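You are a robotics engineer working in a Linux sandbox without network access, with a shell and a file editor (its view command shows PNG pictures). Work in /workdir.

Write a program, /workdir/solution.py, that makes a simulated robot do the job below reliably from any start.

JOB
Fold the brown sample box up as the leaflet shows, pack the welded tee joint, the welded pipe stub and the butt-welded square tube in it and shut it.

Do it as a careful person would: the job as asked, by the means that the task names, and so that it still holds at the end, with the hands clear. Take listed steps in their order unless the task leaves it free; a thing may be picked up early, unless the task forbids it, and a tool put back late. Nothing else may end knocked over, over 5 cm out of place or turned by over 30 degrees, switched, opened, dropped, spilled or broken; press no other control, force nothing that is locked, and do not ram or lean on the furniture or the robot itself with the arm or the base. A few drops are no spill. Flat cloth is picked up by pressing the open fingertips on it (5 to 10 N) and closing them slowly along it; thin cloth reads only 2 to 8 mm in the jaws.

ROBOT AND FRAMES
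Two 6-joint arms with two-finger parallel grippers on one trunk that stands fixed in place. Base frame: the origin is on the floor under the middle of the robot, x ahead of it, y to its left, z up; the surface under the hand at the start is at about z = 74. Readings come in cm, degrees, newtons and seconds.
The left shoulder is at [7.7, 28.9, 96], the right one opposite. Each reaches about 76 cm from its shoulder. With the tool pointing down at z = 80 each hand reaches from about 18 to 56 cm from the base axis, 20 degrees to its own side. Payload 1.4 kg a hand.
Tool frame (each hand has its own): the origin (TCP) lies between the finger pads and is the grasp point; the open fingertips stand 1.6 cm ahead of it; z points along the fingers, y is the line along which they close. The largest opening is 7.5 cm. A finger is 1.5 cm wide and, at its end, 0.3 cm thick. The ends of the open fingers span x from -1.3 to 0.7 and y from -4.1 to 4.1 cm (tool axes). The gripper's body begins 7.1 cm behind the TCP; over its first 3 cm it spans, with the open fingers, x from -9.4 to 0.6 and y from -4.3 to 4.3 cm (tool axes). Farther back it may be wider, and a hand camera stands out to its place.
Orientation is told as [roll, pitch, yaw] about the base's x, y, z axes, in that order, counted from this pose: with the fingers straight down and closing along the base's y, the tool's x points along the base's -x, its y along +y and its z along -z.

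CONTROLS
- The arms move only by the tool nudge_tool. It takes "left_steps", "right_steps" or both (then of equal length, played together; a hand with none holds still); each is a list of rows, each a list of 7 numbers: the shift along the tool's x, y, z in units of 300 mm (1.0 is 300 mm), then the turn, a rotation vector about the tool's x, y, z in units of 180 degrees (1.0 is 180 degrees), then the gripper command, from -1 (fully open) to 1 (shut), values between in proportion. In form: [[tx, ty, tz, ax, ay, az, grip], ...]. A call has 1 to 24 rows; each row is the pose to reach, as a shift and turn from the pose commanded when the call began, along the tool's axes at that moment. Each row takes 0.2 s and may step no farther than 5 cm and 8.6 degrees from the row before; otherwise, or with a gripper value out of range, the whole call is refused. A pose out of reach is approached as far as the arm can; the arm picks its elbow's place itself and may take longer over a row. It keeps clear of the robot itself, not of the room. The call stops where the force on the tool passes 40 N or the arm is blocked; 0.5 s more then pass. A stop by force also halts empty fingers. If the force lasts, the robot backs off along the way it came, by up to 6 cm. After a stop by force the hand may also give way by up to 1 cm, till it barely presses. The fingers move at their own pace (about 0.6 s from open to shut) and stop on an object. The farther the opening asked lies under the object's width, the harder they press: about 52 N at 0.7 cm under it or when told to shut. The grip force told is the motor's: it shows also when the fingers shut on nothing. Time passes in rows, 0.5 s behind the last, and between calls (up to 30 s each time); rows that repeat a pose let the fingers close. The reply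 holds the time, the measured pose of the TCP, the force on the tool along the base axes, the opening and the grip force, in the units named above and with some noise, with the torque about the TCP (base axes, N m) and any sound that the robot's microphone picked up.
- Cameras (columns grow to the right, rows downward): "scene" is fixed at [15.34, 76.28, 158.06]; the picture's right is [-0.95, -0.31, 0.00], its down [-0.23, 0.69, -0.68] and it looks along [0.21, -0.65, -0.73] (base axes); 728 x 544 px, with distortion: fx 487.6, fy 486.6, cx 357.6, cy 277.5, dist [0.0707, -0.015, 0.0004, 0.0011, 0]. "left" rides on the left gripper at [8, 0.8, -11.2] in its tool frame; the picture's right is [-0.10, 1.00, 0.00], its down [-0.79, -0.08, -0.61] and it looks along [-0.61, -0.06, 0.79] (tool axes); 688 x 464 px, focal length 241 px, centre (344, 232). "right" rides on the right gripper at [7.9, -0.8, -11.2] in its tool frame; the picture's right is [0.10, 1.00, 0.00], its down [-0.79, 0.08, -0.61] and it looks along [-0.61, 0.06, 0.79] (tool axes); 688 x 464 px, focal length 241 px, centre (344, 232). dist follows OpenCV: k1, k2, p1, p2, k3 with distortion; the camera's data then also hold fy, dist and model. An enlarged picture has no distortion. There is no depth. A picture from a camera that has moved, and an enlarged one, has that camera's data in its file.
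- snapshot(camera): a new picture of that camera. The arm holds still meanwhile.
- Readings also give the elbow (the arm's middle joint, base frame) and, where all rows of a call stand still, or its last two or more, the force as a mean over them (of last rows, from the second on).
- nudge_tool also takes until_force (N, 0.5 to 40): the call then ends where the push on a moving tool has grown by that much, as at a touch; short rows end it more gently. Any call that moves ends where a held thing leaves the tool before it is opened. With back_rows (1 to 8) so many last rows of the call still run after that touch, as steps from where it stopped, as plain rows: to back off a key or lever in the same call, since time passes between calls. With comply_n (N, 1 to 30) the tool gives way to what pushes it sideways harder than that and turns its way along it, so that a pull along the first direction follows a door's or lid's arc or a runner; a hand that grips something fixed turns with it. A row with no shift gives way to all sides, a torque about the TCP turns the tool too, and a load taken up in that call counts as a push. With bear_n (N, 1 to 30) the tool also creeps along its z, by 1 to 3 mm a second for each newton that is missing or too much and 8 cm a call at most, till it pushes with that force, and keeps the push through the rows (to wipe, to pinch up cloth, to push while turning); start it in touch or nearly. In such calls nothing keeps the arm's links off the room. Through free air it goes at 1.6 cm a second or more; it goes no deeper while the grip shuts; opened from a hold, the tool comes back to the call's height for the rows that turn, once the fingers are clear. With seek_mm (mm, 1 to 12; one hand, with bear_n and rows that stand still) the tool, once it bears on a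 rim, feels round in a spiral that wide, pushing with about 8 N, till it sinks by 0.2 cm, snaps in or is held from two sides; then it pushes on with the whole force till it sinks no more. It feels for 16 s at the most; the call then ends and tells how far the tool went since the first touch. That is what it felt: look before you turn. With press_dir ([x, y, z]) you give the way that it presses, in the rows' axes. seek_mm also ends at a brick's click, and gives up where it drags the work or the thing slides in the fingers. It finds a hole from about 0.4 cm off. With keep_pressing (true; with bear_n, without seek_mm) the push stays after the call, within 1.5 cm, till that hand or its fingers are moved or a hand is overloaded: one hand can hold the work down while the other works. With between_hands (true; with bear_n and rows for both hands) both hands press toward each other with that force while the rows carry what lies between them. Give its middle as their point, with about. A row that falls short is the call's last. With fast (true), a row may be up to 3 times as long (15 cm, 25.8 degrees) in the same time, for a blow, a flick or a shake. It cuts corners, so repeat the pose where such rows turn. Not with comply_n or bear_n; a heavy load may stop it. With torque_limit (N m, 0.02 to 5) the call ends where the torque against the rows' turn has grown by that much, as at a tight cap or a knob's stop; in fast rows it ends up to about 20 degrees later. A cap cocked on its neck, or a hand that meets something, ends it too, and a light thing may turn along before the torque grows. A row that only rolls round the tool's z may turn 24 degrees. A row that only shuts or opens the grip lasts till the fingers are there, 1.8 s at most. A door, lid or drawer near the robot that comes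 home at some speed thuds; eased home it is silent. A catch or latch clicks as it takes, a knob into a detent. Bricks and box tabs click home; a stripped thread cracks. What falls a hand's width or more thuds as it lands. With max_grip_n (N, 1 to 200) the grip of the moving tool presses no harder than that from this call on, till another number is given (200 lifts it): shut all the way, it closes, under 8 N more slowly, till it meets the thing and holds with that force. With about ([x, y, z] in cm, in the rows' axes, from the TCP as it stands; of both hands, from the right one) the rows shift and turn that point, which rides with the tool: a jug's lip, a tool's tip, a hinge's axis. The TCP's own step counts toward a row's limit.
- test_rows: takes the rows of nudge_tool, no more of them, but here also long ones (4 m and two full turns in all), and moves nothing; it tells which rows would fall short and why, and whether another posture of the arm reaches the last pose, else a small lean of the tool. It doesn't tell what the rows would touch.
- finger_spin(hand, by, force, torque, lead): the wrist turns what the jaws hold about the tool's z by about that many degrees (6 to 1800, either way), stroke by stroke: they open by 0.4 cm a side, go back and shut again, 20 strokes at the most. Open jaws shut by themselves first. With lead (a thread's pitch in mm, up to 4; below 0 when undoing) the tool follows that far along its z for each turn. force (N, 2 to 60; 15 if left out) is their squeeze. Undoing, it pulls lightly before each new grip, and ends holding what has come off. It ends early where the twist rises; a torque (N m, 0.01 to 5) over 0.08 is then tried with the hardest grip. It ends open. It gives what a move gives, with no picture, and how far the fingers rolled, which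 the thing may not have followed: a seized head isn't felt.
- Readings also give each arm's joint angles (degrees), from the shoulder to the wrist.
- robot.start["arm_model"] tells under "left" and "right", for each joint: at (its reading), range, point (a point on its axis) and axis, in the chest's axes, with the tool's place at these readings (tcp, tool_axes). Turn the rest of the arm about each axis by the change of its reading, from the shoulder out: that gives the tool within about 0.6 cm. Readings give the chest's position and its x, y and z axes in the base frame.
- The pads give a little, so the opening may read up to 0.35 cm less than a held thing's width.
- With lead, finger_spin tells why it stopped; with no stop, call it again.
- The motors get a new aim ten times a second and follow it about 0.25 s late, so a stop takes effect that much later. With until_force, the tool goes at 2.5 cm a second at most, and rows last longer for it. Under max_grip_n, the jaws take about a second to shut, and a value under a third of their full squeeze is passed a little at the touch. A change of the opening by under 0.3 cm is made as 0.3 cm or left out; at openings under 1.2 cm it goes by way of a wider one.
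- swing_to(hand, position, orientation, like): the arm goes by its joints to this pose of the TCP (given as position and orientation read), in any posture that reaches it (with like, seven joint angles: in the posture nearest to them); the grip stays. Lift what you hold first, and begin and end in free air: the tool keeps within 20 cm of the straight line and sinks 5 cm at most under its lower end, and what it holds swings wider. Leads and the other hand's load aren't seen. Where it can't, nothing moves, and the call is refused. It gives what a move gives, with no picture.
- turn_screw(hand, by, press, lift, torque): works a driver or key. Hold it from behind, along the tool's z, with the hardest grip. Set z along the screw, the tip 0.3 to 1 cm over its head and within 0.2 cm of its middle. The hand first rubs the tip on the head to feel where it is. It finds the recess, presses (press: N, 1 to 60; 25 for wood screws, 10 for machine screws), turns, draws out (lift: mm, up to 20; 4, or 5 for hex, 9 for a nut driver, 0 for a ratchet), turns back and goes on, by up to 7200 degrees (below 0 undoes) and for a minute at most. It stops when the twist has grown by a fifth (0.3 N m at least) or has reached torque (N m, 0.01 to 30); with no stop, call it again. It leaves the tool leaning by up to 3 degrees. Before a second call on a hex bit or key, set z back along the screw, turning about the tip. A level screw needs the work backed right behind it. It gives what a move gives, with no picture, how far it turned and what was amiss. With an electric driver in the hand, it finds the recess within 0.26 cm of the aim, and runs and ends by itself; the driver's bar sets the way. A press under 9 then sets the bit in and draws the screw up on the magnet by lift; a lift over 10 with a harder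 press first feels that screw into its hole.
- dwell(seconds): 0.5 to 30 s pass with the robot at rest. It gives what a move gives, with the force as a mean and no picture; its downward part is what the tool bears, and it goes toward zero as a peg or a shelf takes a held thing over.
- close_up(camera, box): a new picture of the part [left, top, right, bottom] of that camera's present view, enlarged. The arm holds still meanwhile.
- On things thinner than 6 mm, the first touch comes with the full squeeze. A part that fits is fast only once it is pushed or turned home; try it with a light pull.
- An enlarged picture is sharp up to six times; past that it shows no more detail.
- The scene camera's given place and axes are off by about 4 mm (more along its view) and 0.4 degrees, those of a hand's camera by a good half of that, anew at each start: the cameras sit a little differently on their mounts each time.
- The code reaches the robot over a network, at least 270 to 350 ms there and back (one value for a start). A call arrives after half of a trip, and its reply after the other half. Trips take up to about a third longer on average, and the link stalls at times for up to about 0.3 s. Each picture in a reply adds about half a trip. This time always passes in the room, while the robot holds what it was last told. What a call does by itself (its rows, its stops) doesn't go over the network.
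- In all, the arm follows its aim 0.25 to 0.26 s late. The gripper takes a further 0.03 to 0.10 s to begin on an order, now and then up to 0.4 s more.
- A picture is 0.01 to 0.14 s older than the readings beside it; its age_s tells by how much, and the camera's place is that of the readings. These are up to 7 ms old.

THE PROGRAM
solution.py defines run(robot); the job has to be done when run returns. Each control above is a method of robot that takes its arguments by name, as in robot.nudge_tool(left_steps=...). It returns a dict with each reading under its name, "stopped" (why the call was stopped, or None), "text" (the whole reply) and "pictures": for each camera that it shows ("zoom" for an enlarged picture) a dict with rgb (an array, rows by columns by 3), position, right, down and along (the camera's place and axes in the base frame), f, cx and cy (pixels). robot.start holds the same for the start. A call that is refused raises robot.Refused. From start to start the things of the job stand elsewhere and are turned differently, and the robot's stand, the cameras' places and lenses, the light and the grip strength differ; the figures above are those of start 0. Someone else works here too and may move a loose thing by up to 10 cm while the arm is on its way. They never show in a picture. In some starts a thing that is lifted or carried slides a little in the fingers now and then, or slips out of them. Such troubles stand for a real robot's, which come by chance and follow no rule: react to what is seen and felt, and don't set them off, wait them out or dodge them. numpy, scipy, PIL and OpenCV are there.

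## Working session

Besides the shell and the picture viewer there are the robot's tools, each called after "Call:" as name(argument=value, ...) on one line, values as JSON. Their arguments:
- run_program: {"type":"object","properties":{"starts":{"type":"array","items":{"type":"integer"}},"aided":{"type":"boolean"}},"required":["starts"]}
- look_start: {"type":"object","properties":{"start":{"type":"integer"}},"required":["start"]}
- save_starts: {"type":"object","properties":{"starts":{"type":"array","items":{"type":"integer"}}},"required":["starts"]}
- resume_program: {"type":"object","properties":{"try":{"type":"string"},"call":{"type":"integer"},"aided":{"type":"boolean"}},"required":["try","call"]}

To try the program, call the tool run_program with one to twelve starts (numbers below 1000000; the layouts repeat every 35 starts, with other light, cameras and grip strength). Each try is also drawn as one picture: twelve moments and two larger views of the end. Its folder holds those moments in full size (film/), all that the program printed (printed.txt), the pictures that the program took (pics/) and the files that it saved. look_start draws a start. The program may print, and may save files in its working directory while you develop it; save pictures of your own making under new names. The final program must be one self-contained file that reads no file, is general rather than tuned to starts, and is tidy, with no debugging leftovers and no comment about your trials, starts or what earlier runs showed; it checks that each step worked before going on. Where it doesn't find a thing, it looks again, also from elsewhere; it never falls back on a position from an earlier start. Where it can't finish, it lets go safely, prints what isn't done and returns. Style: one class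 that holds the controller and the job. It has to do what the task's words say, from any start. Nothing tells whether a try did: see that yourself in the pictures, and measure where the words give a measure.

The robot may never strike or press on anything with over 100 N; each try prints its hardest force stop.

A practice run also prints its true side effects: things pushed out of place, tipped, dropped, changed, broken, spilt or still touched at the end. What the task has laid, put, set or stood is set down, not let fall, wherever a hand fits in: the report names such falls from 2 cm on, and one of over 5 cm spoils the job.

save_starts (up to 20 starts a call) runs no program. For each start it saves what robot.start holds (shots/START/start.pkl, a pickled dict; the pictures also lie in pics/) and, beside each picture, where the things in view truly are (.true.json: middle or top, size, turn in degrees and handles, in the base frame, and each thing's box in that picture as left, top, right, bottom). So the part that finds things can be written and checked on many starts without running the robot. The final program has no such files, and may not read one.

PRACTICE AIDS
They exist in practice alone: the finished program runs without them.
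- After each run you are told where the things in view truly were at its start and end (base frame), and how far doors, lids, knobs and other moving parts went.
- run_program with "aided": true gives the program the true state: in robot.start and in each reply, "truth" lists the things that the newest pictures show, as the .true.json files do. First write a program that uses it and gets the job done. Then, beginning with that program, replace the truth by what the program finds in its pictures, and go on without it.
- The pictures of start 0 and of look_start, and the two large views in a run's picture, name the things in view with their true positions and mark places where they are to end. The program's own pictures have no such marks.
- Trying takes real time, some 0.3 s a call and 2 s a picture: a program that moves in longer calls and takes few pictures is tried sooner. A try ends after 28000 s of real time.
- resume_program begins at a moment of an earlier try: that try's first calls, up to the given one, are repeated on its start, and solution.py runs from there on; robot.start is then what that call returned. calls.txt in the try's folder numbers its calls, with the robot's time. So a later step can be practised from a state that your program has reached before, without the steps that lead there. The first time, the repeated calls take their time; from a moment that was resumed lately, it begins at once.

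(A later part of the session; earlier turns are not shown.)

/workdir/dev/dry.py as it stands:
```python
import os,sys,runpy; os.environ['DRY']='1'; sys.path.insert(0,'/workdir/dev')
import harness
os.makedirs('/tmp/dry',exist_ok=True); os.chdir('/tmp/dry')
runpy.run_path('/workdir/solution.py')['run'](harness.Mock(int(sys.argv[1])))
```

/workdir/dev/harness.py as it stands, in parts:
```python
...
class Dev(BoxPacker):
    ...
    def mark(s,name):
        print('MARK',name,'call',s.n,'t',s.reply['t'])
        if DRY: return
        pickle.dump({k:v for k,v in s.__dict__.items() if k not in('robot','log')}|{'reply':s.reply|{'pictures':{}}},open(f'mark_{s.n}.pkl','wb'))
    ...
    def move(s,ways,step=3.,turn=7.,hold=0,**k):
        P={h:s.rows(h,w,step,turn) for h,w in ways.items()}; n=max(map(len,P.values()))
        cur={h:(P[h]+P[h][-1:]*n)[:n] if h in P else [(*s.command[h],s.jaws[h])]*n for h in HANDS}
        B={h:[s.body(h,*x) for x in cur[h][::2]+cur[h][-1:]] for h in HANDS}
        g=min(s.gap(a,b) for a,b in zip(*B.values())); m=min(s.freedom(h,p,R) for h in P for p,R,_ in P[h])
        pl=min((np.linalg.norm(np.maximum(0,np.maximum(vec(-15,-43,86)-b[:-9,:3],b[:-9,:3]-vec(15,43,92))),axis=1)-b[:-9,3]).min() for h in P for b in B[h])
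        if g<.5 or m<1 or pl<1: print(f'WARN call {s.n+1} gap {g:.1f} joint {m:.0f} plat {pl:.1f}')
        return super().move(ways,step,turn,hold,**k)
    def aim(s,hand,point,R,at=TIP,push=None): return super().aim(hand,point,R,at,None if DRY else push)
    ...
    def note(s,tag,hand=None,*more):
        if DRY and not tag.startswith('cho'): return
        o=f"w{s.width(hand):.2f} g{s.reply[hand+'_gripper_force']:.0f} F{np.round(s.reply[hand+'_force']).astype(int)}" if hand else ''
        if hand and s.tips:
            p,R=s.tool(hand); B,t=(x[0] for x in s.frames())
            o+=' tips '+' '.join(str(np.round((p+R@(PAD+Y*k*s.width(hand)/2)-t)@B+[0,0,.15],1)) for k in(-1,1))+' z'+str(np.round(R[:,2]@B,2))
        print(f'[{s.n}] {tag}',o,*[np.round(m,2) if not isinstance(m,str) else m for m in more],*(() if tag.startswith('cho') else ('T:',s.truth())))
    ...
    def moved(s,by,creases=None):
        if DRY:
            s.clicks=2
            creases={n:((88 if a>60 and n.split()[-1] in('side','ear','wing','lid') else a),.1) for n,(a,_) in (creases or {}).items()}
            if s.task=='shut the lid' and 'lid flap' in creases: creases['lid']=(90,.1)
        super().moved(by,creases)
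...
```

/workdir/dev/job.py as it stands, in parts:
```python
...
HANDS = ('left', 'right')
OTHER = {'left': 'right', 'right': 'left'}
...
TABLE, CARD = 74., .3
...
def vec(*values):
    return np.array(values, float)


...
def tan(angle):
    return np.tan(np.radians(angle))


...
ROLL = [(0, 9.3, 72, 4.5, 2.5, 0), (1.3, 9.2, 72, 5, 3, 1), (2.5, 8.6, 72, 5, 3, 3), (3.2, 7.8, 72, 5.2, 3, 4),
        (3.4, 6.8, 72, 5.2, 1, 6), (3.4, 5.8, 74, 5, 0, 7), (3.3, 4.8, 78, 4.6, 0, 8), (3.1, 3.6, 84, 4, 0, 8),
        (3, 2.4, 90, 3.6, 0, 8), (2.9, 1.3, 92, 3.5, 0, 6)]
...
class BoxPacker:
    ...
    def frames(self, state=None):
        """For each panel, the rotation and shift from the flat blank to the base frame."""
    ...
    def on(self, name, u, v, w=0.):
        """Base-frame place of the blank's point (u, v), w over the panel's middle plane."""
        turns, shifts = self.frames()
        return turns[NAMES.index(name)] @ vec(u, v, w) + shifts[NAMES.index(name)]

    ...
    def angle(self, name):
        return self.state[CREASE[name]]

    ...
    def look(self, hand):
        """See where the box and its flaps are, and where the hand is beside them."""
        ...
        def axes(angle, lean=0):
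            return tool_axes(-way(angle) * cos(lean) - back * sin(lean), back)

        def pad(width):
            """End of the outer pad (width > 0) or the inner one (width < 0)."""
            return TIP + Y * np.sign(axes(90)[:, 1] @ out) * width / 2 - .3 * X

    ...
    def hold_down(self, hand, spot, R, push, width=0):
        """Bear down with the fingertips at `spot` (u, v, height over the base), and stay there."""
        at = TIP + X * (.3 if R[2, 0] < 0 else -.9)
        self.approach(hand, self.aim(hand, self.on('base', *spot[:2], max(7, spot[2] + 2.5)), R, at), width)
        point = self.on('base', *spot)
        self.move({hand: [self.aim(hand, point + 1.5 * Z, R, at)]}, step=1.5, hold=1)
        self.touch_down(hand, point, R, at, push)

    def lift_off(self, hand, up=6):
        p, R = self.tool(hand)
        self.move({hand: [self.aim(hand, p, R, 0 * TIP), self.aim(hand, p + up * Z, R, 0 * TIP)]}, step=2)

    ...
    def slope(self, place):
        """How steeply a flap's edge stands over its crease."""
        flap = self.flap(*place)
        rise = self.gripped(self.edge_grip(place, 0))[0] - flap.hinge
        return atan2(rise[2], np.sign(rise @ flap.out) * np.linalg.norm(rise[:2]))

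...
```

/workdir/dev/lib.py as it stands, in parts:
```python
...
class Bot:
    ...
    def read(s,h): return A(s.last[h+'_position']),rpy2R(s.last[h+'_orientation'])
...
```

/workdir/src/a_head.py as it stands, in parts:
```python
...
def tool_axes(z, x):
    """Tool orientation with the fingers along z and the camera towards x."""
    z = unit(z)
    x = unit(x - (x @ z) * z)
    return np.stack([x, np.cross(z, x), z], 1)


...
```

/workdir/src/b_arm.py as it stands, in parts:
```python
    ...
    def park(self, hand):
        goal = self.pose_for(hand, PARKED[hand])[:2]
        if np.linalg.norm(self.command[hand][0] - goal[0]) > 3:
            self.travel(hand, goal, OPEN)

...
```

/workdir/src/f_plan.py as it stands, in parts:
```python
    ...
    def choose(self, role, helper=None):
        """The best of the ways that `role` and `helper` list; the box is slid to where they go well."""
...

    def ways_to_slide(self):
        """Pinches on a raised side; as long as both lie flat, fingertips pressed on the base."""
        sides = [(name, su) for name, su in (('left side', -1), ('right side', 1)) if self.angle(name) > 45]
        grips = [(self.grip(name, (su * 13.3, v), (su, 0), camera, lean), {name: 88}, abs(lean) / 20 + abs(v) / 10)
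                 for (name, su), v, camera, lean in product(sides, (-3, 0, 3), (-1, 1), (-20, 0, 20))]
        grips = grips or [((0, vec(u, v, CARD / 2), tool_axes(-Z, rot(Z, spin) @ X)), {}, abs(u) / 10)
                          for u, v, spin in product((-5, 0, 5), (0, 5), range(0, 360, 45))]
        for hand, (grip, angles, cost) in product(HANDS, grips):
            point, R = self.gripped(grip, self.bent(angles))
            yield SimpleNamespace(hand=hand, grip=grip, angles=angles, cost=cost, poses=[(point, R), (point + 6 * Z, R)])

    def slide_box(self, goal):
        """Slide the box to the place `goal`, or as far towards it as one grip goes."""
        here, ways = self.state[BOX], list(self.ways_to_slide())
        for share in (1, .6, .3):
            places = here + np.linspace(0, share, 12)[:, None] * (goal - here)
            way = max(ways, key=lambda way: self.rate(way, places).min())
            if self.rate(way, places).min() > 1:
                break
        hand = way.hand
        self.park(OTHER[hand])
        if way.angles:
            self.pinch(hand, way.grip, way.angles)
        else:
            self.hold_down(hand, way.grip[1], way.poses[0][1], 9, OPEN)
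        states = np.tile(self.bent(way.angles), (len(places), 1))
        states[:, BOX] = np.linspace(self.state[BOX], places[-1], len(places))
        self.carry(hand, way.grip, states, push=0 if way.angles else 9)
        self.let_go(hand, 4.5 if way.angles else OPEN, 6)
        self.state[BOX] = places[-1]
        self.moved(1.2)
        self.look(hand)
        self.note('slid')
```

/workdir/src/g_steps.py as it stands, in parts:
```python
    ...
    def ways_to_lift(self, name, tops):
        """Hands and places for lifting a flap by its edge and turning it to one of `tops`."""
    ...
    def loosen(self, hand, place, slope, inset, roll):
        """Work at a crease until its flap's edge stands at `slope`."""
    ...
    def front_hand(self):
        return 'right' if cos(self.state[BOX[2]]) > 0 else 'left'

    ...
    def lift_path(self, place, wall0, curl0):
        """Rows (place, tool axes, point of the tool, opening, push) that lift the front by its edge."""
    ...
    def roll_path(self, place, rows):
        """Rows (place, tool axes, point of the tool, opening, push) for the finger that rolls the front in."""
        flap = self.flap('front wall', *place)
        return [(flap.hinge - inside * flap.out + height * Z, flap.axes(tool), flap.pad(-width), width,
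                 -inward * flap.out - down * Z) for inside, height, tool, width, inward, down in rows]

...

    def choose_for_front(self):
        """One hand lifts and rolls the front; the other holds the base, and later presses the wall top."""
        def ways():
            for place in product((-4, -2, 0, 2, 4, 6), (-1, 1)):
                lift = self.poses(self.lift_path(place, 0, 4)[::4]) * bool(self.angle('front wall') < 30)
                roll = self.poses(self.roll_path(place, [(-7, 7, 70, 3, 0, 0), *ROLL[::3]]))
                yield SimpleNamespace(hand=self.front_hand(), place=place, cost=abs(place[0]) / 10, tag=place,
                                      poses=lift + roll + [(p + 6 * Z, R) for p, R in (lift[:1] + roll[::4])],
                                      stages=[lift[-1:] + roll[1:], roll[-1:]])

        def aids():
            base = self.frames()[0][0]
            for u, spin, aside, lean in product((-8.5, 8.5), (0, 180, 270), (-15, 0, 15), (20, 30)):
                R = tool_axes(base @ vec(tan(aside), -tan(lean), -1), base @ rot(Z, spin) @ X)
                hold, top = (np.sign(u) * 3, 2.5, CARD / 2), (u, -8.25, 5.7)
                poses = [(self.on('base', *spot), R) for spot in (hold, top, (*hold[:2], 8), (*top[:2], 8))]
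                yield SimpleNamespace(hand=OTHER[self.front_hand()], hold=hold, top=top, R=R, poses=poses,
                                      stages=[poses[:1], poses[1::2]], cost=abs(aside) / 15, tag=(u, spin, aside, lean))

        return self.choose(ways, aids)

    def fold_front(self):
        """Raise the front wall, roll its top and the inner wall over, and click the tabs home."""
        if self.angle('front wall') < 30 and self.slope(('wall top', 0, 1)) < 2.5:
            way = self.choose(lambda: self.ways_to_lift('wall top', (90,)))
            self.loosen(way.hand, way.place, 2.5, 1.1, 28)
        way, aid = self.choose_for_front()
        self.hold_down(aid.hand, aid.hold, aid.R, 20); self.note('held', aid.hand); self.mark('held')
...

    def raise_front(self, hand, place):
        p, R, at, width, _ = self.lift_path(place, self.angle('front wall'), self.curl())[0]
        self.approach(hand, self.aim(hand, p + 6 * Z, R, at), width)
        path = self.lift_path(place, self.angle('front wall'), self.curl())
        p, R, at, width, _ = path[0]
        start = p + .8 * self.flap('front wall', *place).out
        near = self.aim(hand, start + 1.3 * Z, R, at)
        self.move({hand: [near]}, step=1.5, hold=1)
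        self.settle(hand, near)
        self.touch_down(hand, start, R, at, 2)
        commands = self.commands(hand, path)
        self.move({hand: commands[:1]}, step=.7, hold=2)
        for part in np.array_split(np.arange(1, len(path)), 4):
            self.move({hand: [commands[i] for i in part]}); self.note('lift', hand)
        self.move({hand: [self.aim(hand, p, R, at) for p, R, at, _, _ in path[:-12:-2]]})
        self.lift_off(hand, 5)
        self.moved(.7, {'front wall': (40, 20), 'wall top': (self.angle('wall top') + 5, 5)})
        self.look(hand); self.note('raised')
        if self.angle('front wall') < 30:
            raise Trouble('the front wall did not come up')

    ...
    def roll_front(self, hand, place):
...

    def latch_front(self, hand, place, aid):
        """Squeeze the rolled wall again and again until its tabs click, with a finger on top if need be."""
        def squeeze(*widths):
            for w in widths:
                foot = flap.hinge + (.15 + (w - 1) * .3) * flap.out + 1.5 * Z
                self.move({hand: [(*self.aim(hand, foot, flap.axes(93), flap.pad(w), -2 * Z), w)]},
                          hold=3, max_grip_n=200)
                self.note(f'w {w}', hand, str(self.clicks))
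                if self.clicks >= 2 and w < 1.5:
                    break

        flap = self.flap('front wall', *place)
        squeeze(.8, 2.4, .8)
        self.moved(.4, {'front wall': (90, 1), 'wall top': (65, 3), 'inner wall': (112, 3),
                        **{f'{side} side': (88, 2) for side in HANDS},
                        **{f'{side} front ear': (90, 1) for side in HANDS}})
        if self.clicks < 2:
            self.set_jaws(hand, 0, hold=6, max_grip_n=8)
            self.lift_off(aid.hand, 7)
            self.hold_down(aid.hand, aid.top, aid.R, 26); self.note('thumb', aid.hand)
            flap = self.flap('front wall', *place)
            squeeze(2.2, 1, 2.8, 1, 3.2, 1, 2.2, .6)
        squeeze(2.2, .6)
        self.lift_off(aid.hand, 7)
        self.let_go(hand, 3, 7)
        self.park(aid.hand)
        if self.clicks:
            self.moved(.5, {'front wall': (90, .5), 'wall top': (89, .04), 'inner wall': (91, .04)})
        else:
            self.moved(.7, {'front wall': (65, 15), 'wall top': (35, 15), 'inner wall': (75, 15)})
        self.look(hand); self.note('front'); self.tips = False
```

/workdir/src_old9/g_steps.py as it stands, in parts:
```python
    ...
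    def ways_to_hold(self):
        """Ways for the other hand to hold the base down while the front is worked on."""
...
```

Call:
resume_program(try="084_start27", call=268, aided=true)

```text
start 27: the program crashed; ended at 856 s after 30 calls; force stops 0; side effects: sample box is still touched; sample box inner is still touched; sample box right back ear is still touched; picture: runs/086_start27/film.png
truly, at the start (base frame, cm): brown sample box middle [42.6, 14.8, 74.1], turned 8.0 degrees; welded tee joint middle [27.0, -19.1, 75.3], turned 24.0 degrees; brown sample box inside top [42.5, 15.0, 74.3], turned 8.0 degrees; welded pipe stub middle [38.2, -19.8, 75.3], turned 172.0 degrees; butt-welded square tube middle [48.7, -13.4, 75.2], turned 116.0 degrees; brown sample box inner wall middle [44.8, -2.3, 74.1], turned to -0.0 degrees (shut 90.0, open 0.0); brown sample box left front ear middle [31.4, 2.0, 74.1], turned to -0.0 degrees (shut 90.0, open 0.0); brown sample box wall top middle [44.4, 0.7, 74.1], turned to -0.0 degrees (shut 90.0, open 0.0); brown sample box left side middle [29.9, 13.2, 74.1], turned to 0.0 degrees (shut 90.0, open 0.0); brown sample box front wall middle [44.1, 3.6, 74.1], turned to -0.0 degrees (shut 90.0, open 0.0); brown sample box left back ear middle [28.4, 24.3, 74.1], turned to 0.0 degrees (shut 90.0, open 0.0); brown sample box back wall middle [41.1, 26.1, 74.1], turned to -0.0 degrees (shut 90.0, open 0.0); brown sample box right front ear middle [56.7, 5.4, 74.1], turned to -0.0 degrees (shut 90.0, open 0.0); brown sample box left lid wing middle [27.9, 35.6, 74.1], turned to 0.0 degrees (shut 90.0, open 0.0); brown sample box right side middle [55.3, 16.5, 74.1], turned to 0.0 degrees (shut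 90.0, open 0.0); brown sample box lid middle [39.6, 36.8, 74.1], turned to 0.0 degrees (shut 90.0, open 0.0)
truly, at the end (base frame, cm): brown sample box middle [39.4, 13.5, 74.1], turned -7.0 degrees; welded tee joint middle [35.3, -33.5, 75.3], turned 0.0 degrees; brown sample box inside top [39.5, 13.7, 74.3], turned -7.0 degrees; welded pipe stub middle [38.2, -19.8, 75.3], turned 172.0 degrees; butt-welded square tube middle [43.9, -30.5, 75.2], turned -180.0 degrees; brown sample box inner wall middle [38.5, 6.4, 77.1], turned to 76.7 degrees (shut 90.0, open 0.0); brown sample box front wall middle [38.3, 4.9, 76.8], turned to 88.6 degrees (shut 90.0, open 0.0); brown sample box wall top middle [38.4, 5.1, 79.5], turned to 84.4 degrees (shut 90.0, open 0.0); brown sample box left front ear middle [31.2, 6.1, 76.9], turned to 89.5 degrees (shut 90.0, open 0.0); brown sample box right back ear middle [47.6, 20.6, 76.7], turned to 94.7 degrees (shut 90.0, open 0.0); brown sample box right front ear middle [45.5, 4.3, 76.7], turned to 89.6 degrees (shut 90.0, open 0.0); brown sample box back wall middle [40.9, 24.7, 74.2], turned to 0.2 degrees (shut 90.0, open 0.0); brown sample box right side middle [49.4, 12.2, 76.8], turned to 91.4 degrees (shut 90.0, open 0.0); brown sample box left back ear middle [33.2, 22.6, 76.9], turned to 92.0 degrees (shut 90.0, open 0.0); brown sample box left side middle [29.3, 14.8, 76.8], turned to 88.7 degrees (shut 90.0, open 0.0); brown sample box lid middle [42.2, 35.5, 74.2], turned to -0.3 degrees (shut 90.0, open 0.0)
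truly, parts that move: brown sample box inner wall turns from 90 (shut) to 0 (open) degrees: -0 at the start, -0.3 to 82.6 on the way, 76.7 at the end; brown sample box left front ear turns from 90 (shut) to 0 (open) degrees: -0 at the start, -10.7 to 151.7 on the way, 89.5 at the end; brown sample box wall top turns from 90 (shut) to 0 (open) degrees: -0 at the start, -0.1 to 97.2 on the way, 84.4 at the end; brown sample box left side turns from 90 (shut) to 0 (open) degrees: 0 at the start, 0 to 139.6 on the way, 88.7 at the end; brown sample box front wall turns from 90 (shut) to 0 (open) degrees: -0 at the start, -0.1 to 90.5 on the way, 88.6 at the end; brown sample box left back ear turns from 90 (shut) to 0 (open) degrees: 0 at the start, -10.8 to 154.2 on the way, 92 at the end; brown sample box back wall turns from 90 (shut) to 0 (open) degrees: -0 at the start, -1 to 1 on the way, 0.2 at the end; brown sample box right front ear turns from 90 (shut) to 0 (open) degrees: -0 at the start, -9.2 to 148.8 on the way, 89.6 at the end
 -5.6  2. ] z[ 0.01 -0.07 -1.  ] T: FW=89 WT=89 IW=70 LS=89 LFE=90 RS=91 RFE=90 |39.4,13.5,-7
NOTE 293 the right forearm leant on something, up to 6 N
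[293] 97 22 1.0 w2.05 g19 F[-6 -7  3] tips [-1.4 -8.2  2.1] [-1.4 -6.2  2. ] z[ 0.02 -0.05 -1.  ] T: FW=90 WT=84 IW=80 LS=89 LFE=90 RS=91 RFE=90 |39.4,13.5,-7
[294] 97 22 1.8 w2.05 g18 F[3 3 3] tips [-1.5 -8.1  2.1] [-1.5 -6.1  2. ] z[ 0.01 -0.07 -1.  ] T: FW=90 WT=82 IW=83 LS=89 LFE=91 RS=91 RFE=90 |39.4,13.5,-7
NOTE 295 the right forearm leant on something, up to 7 N
[295] 97 22 2.6 w2.43 g2 F[3 2 3] tips [-1.3 -8.1  2.2] [-1.3 -5.7  2. ] z[ 0.02 -0.07 -1.  ] T: FW=89 WT=86 IW=76 LS=89 LFE=90 RS=91 RFE=90 |39.4,13.5,-7
NOTE 296 the right forearm leant on something, up to 10 N
[296] 94 14 1.0 w2.26 g10 F[-6 -5  6] tips [-1.1 -8.4  1.2] [-1.1 -6.2  1.2] z[ 0.04 -0.01 -1.  ] T: FW=89 WT=88 IW=76 LS=89 LFE=90 RS=91 RFE=90 |39.4,13.5,-7
NOTE 297 the right forearm leant on something, up to 14 N
[297] 94 14 1.8 w2.15 g12 F[1 1 8] tips [-1.3 -8.3  1.3] [-1.2 -6.2  1.3] z[ 0.03 -0.02 -1.  ] T: FW=89 WT=84 IW=81 LS=89 LFE=90 RS=91 RFE=90 |39.4,13.5,-7
NOTE 298 the right forearm leant on something, up to 6 N
[298] 94 14 2.6 w2.64 g1 F[-1  0  2] tips [-1.4 -8.4  1.6] [-1.3 -5.7  1.5] z[ 0.02 -0.03 -1.  ] T: FW=89 WT=84 IW=77 LS=89 LFE=90 RS=91 RFE=90 |39.4,13.5,-7
Traceback (most recent call last):
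  File "solution.py", line 12, in run
    sq(tool,grip,[3,2.5,2,1.5,1.],down=down)
    ~~^^^^^^^^^^^^^^^^^^^^^^^^^^^^^^^^^^^^^^
  File "solution.py", line 9, in sq
    b.move({hand:[(*b.aim(hand,flap.hinge+(.15+(5.5-z)*max(0,tan(tool-90)))*flap.out+z*Z,flap.axes(tool),flap.pad(w),-down*Z),w) for w in ws]},hold=4,max_grip_n=grip); b.note(f'{tool} {grip} {ws[-1]}',hand)
                    ~~~~~^^^^^^^^^^^^^^^^^^^^^^^^^^^^^^^^^^^^^^^^^^^^^^^^^^^^^^^^^^^^^^^^^^^^^^^^^^^^^^^^^^^^^^^^^^^^^^^^^^^^
  File "/workdir/dev/harness.py", line 44, in aim
    def aim(s,hand,point,R,at=TIP,push=None): return super().aim(hand,point,R,at,None if DRY else push)
                                                     ~~~~~~~~~~~^^^^^^^^^^^^^^^^^^^^^^^^^^^^^^^^^^^^^^^
  File "/workdir/dev/job.py", line 254, in aim
    raise Trouble(f'the {hand} hand cannot reach {point.round()}')
job.Trouble: the right hand cannot reach [35.  4. 75.]
```

```bash
cd /workdir && python3 - <<'EOF'
s=open('src/g_steps.py').read()
i=s.index("    def choose_for_front"); j=s.index("    def raise_front")
s=s[:i]+'''    def choose_for_front(self):
        """One hand lifts and rolls the front, while the other holds the base."""
        def ways():
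            for place in product((-5, -2.5, 0, 2.5, 5), (-1, 1)):
                lift = self.poses(self.lift_path(place, 0, 4)[::4]) * bool(self.angle('front wall') < 30)
                roll = self.poses(self.roll_path(place, [(-7, 7, 70, 3, 0, 0), *ROLL[::3], (.8, 1, 98, 1, 0, 0)]))
                yield SimpleNamespace(hand=self.front_hand(), place=place, cost=abs(place[0]) / 10, tag=place,
                                      poses=lift + roll + [(p + 6 * Z, R) for p, R in (lift[:1] + roll[::4])],
                                      stages=[lift[-1:] + roll[1:]])

        return self.choose(ways, lambda: self.ways_to_hold(OTHER[self.front_hand()], 2.5, (-20, -30)))

    def fold_front(self):
        """Raise the front wall, roll its top and the inner wall over, and click the tabs home."""
        if self.angle('front wall') < 30 and self.slope(('wall top', 0, 1)) < 2.5:
            way = self.choose(lambda: self.ways_to_lift('wall top', (90,)))
            self.loosen(way.hand, way.place, 2.5, 1.1, 28)
        way, aid = self.choose_for_front()
        self.hold_down(aid.hand, aid.spot, aid.R, 20); self.note('held', aid.hand); self.mark('held')
        if self.angle('front wall') < 30:
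            self.raise_front(way.hand, way.place)
        self.mark('raised')
        self.roll_front(way.hand, way.place)
        self.mark('rolled')
        self.latch_front(way.hand, way.place, aid)

'''+s[j:]
i=s.index("    def latch_front")
s=s[:i]+'''    def latch_front(self, hand, place, aid):
        """Squeeze the foot of the rolled wall and ease off, again and again until its tabs click."""
        def squeeze(widths, tool, grip, push):
            foot = flap.hinge + (.15 + 4.5 * tan(tool - 90)) * flap.out + 1.1 * Z
            self.move({hand: [(*self.aim(hand, foot, flap.axes(tool), flap.pad(w), -push * Z), w) for w in widths]},
                      hold=3, max_grip_n=grip)
            self.note(f'{tool} {grip} {widths[-1]}', hand, str(self.clicks))

        flap = self.flap('front wall', *place)
        for tool in (96, 98, 93, 96):
            squeeze([3.5], 92, 200, 2)
            squeeze([3, 2.5, 2, 1.5, 1, .3], tool, 200, 2)
            for grip in (25, 15, 10, 6):
                squeeze([.3], tool, grip, 8)
            if self.clicks >= 2:
                break
        squeeze([3], 90, 200, 0)
        self.lift_off(aid.hand, 7)
        self.lift_off(hand, 7)
        self.park(aid.hand)
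        self.moved(.5, {**{f'{side} side': (88, 2) for side in HANDS}, **{f'{side} front ear': (90, 1) for side in HANDS}})
        if self.clicks:
            self.moved(0, {'front wall': (90, .5), 'wall top': (89, .04), 'inner wall': (91, .04)})
        else:
            self.moved(0, {'front wall': (65, 15), 'wall top': (45, 15), 'inner wall': (55, 15)})
        self.look(hand); self.note('front'); self.tips = False
'''
open('src/g_steps.py','w').write(s)
def sub(f,a,b,cnt=1):
    s=open(f).read(); assert a in s,(f,a); open(f,'w').write(s.replace(a,b,cnt))
sub('src/f_plan.py',"    def ways_to_slide(self):",'''    def ways_to_hold(self, hand, v, leans):
        """Ways to bear on the base at v, with the fingers pointing so many degrees towards the lid."""
        base = self.frames()[0][0]
        for camera, aside, lean in product((-1, 1), (-20, -10, 0, 10, 20), leans):
            R = tool_axes(base @ vec(tan(aside), tan(lean), -1), camera * base @ X)
            u = 2 * camera + aside / 10
            poses = [(self.on('base', u, v, height), R) for height in (0, 8)]
            yield SimpleNamespace(hand=hand, spot=(u, v, CARD / 2), R=R, poses=poses, stages=[poses[:1]],
                                  cost=abs(aside) / 20, tag=(camera, aside, lean))

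    def ways_to_slide(self):''')
s=open('src/h_lid.py').read()
i=s.index("        def aids():\n            base = self.frames()[0][0]\n            for u, camera"); j=s.index("        hand = way.hand\n        self.hold_down(aid.hand, aid.spot, aid.R, 18)")
s=s[:i]+"        way, aid = self.choose(ways, lambda: self.ways_to_hold(self.front_hand(), 3, (15, 28)))\n"+s[j:]
open('src/h_lid.py','w').write(s)
EOF
cat > solution.py <<'EOF'
import sys; sys.path.insert(0,'/workdir/dev')
from harness import *
def run(robot):
    b=Dev(robot,('084_start27',234)); b.show=('FW','WT','IW','LS','RS','LFE','RFE')
    b.fold_front()
EOF
python3 dev/dry.py 27 2>&1 | tail
```

```text
[234] choose  5.02 [33. 13. -7.]
[244] choose  9.0 [33. 13. -7.]
[244] chose  right (0, 1) (-1, 0, -30) 9.0
MARK held call 252 t 723.6
MARK raised call 268 t 723.6
MARK rolled call 281 t 723.6
```

```bash
cd /workdir; cat solution.py; wc -l src/*.py; ls runs | tail -5
```

```text
import sys; sys.path.insert(0,'/workdir/dev')
from harness import *
def run(robot):
    b=Dev(robot,('084_start27',234)); b.show=('FW','WT','IW','LS','RS','LFE','RFE')
    b.fold_front()
  186 src/a_head.py
  235 src/b_arm.py
  328 src/c_see.py
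  147 src/d_find.py
   77 src/d_room.py
  179 src/e_fold.py
  126 src/f_plan.py
  207 src/g_steps.py
   89 src/h_lid.py
  138 src/i_pack.py
   89 src/j_job.py
 1801 total
082_start27
083_start27
084_start27
085_start27
086_start27
```

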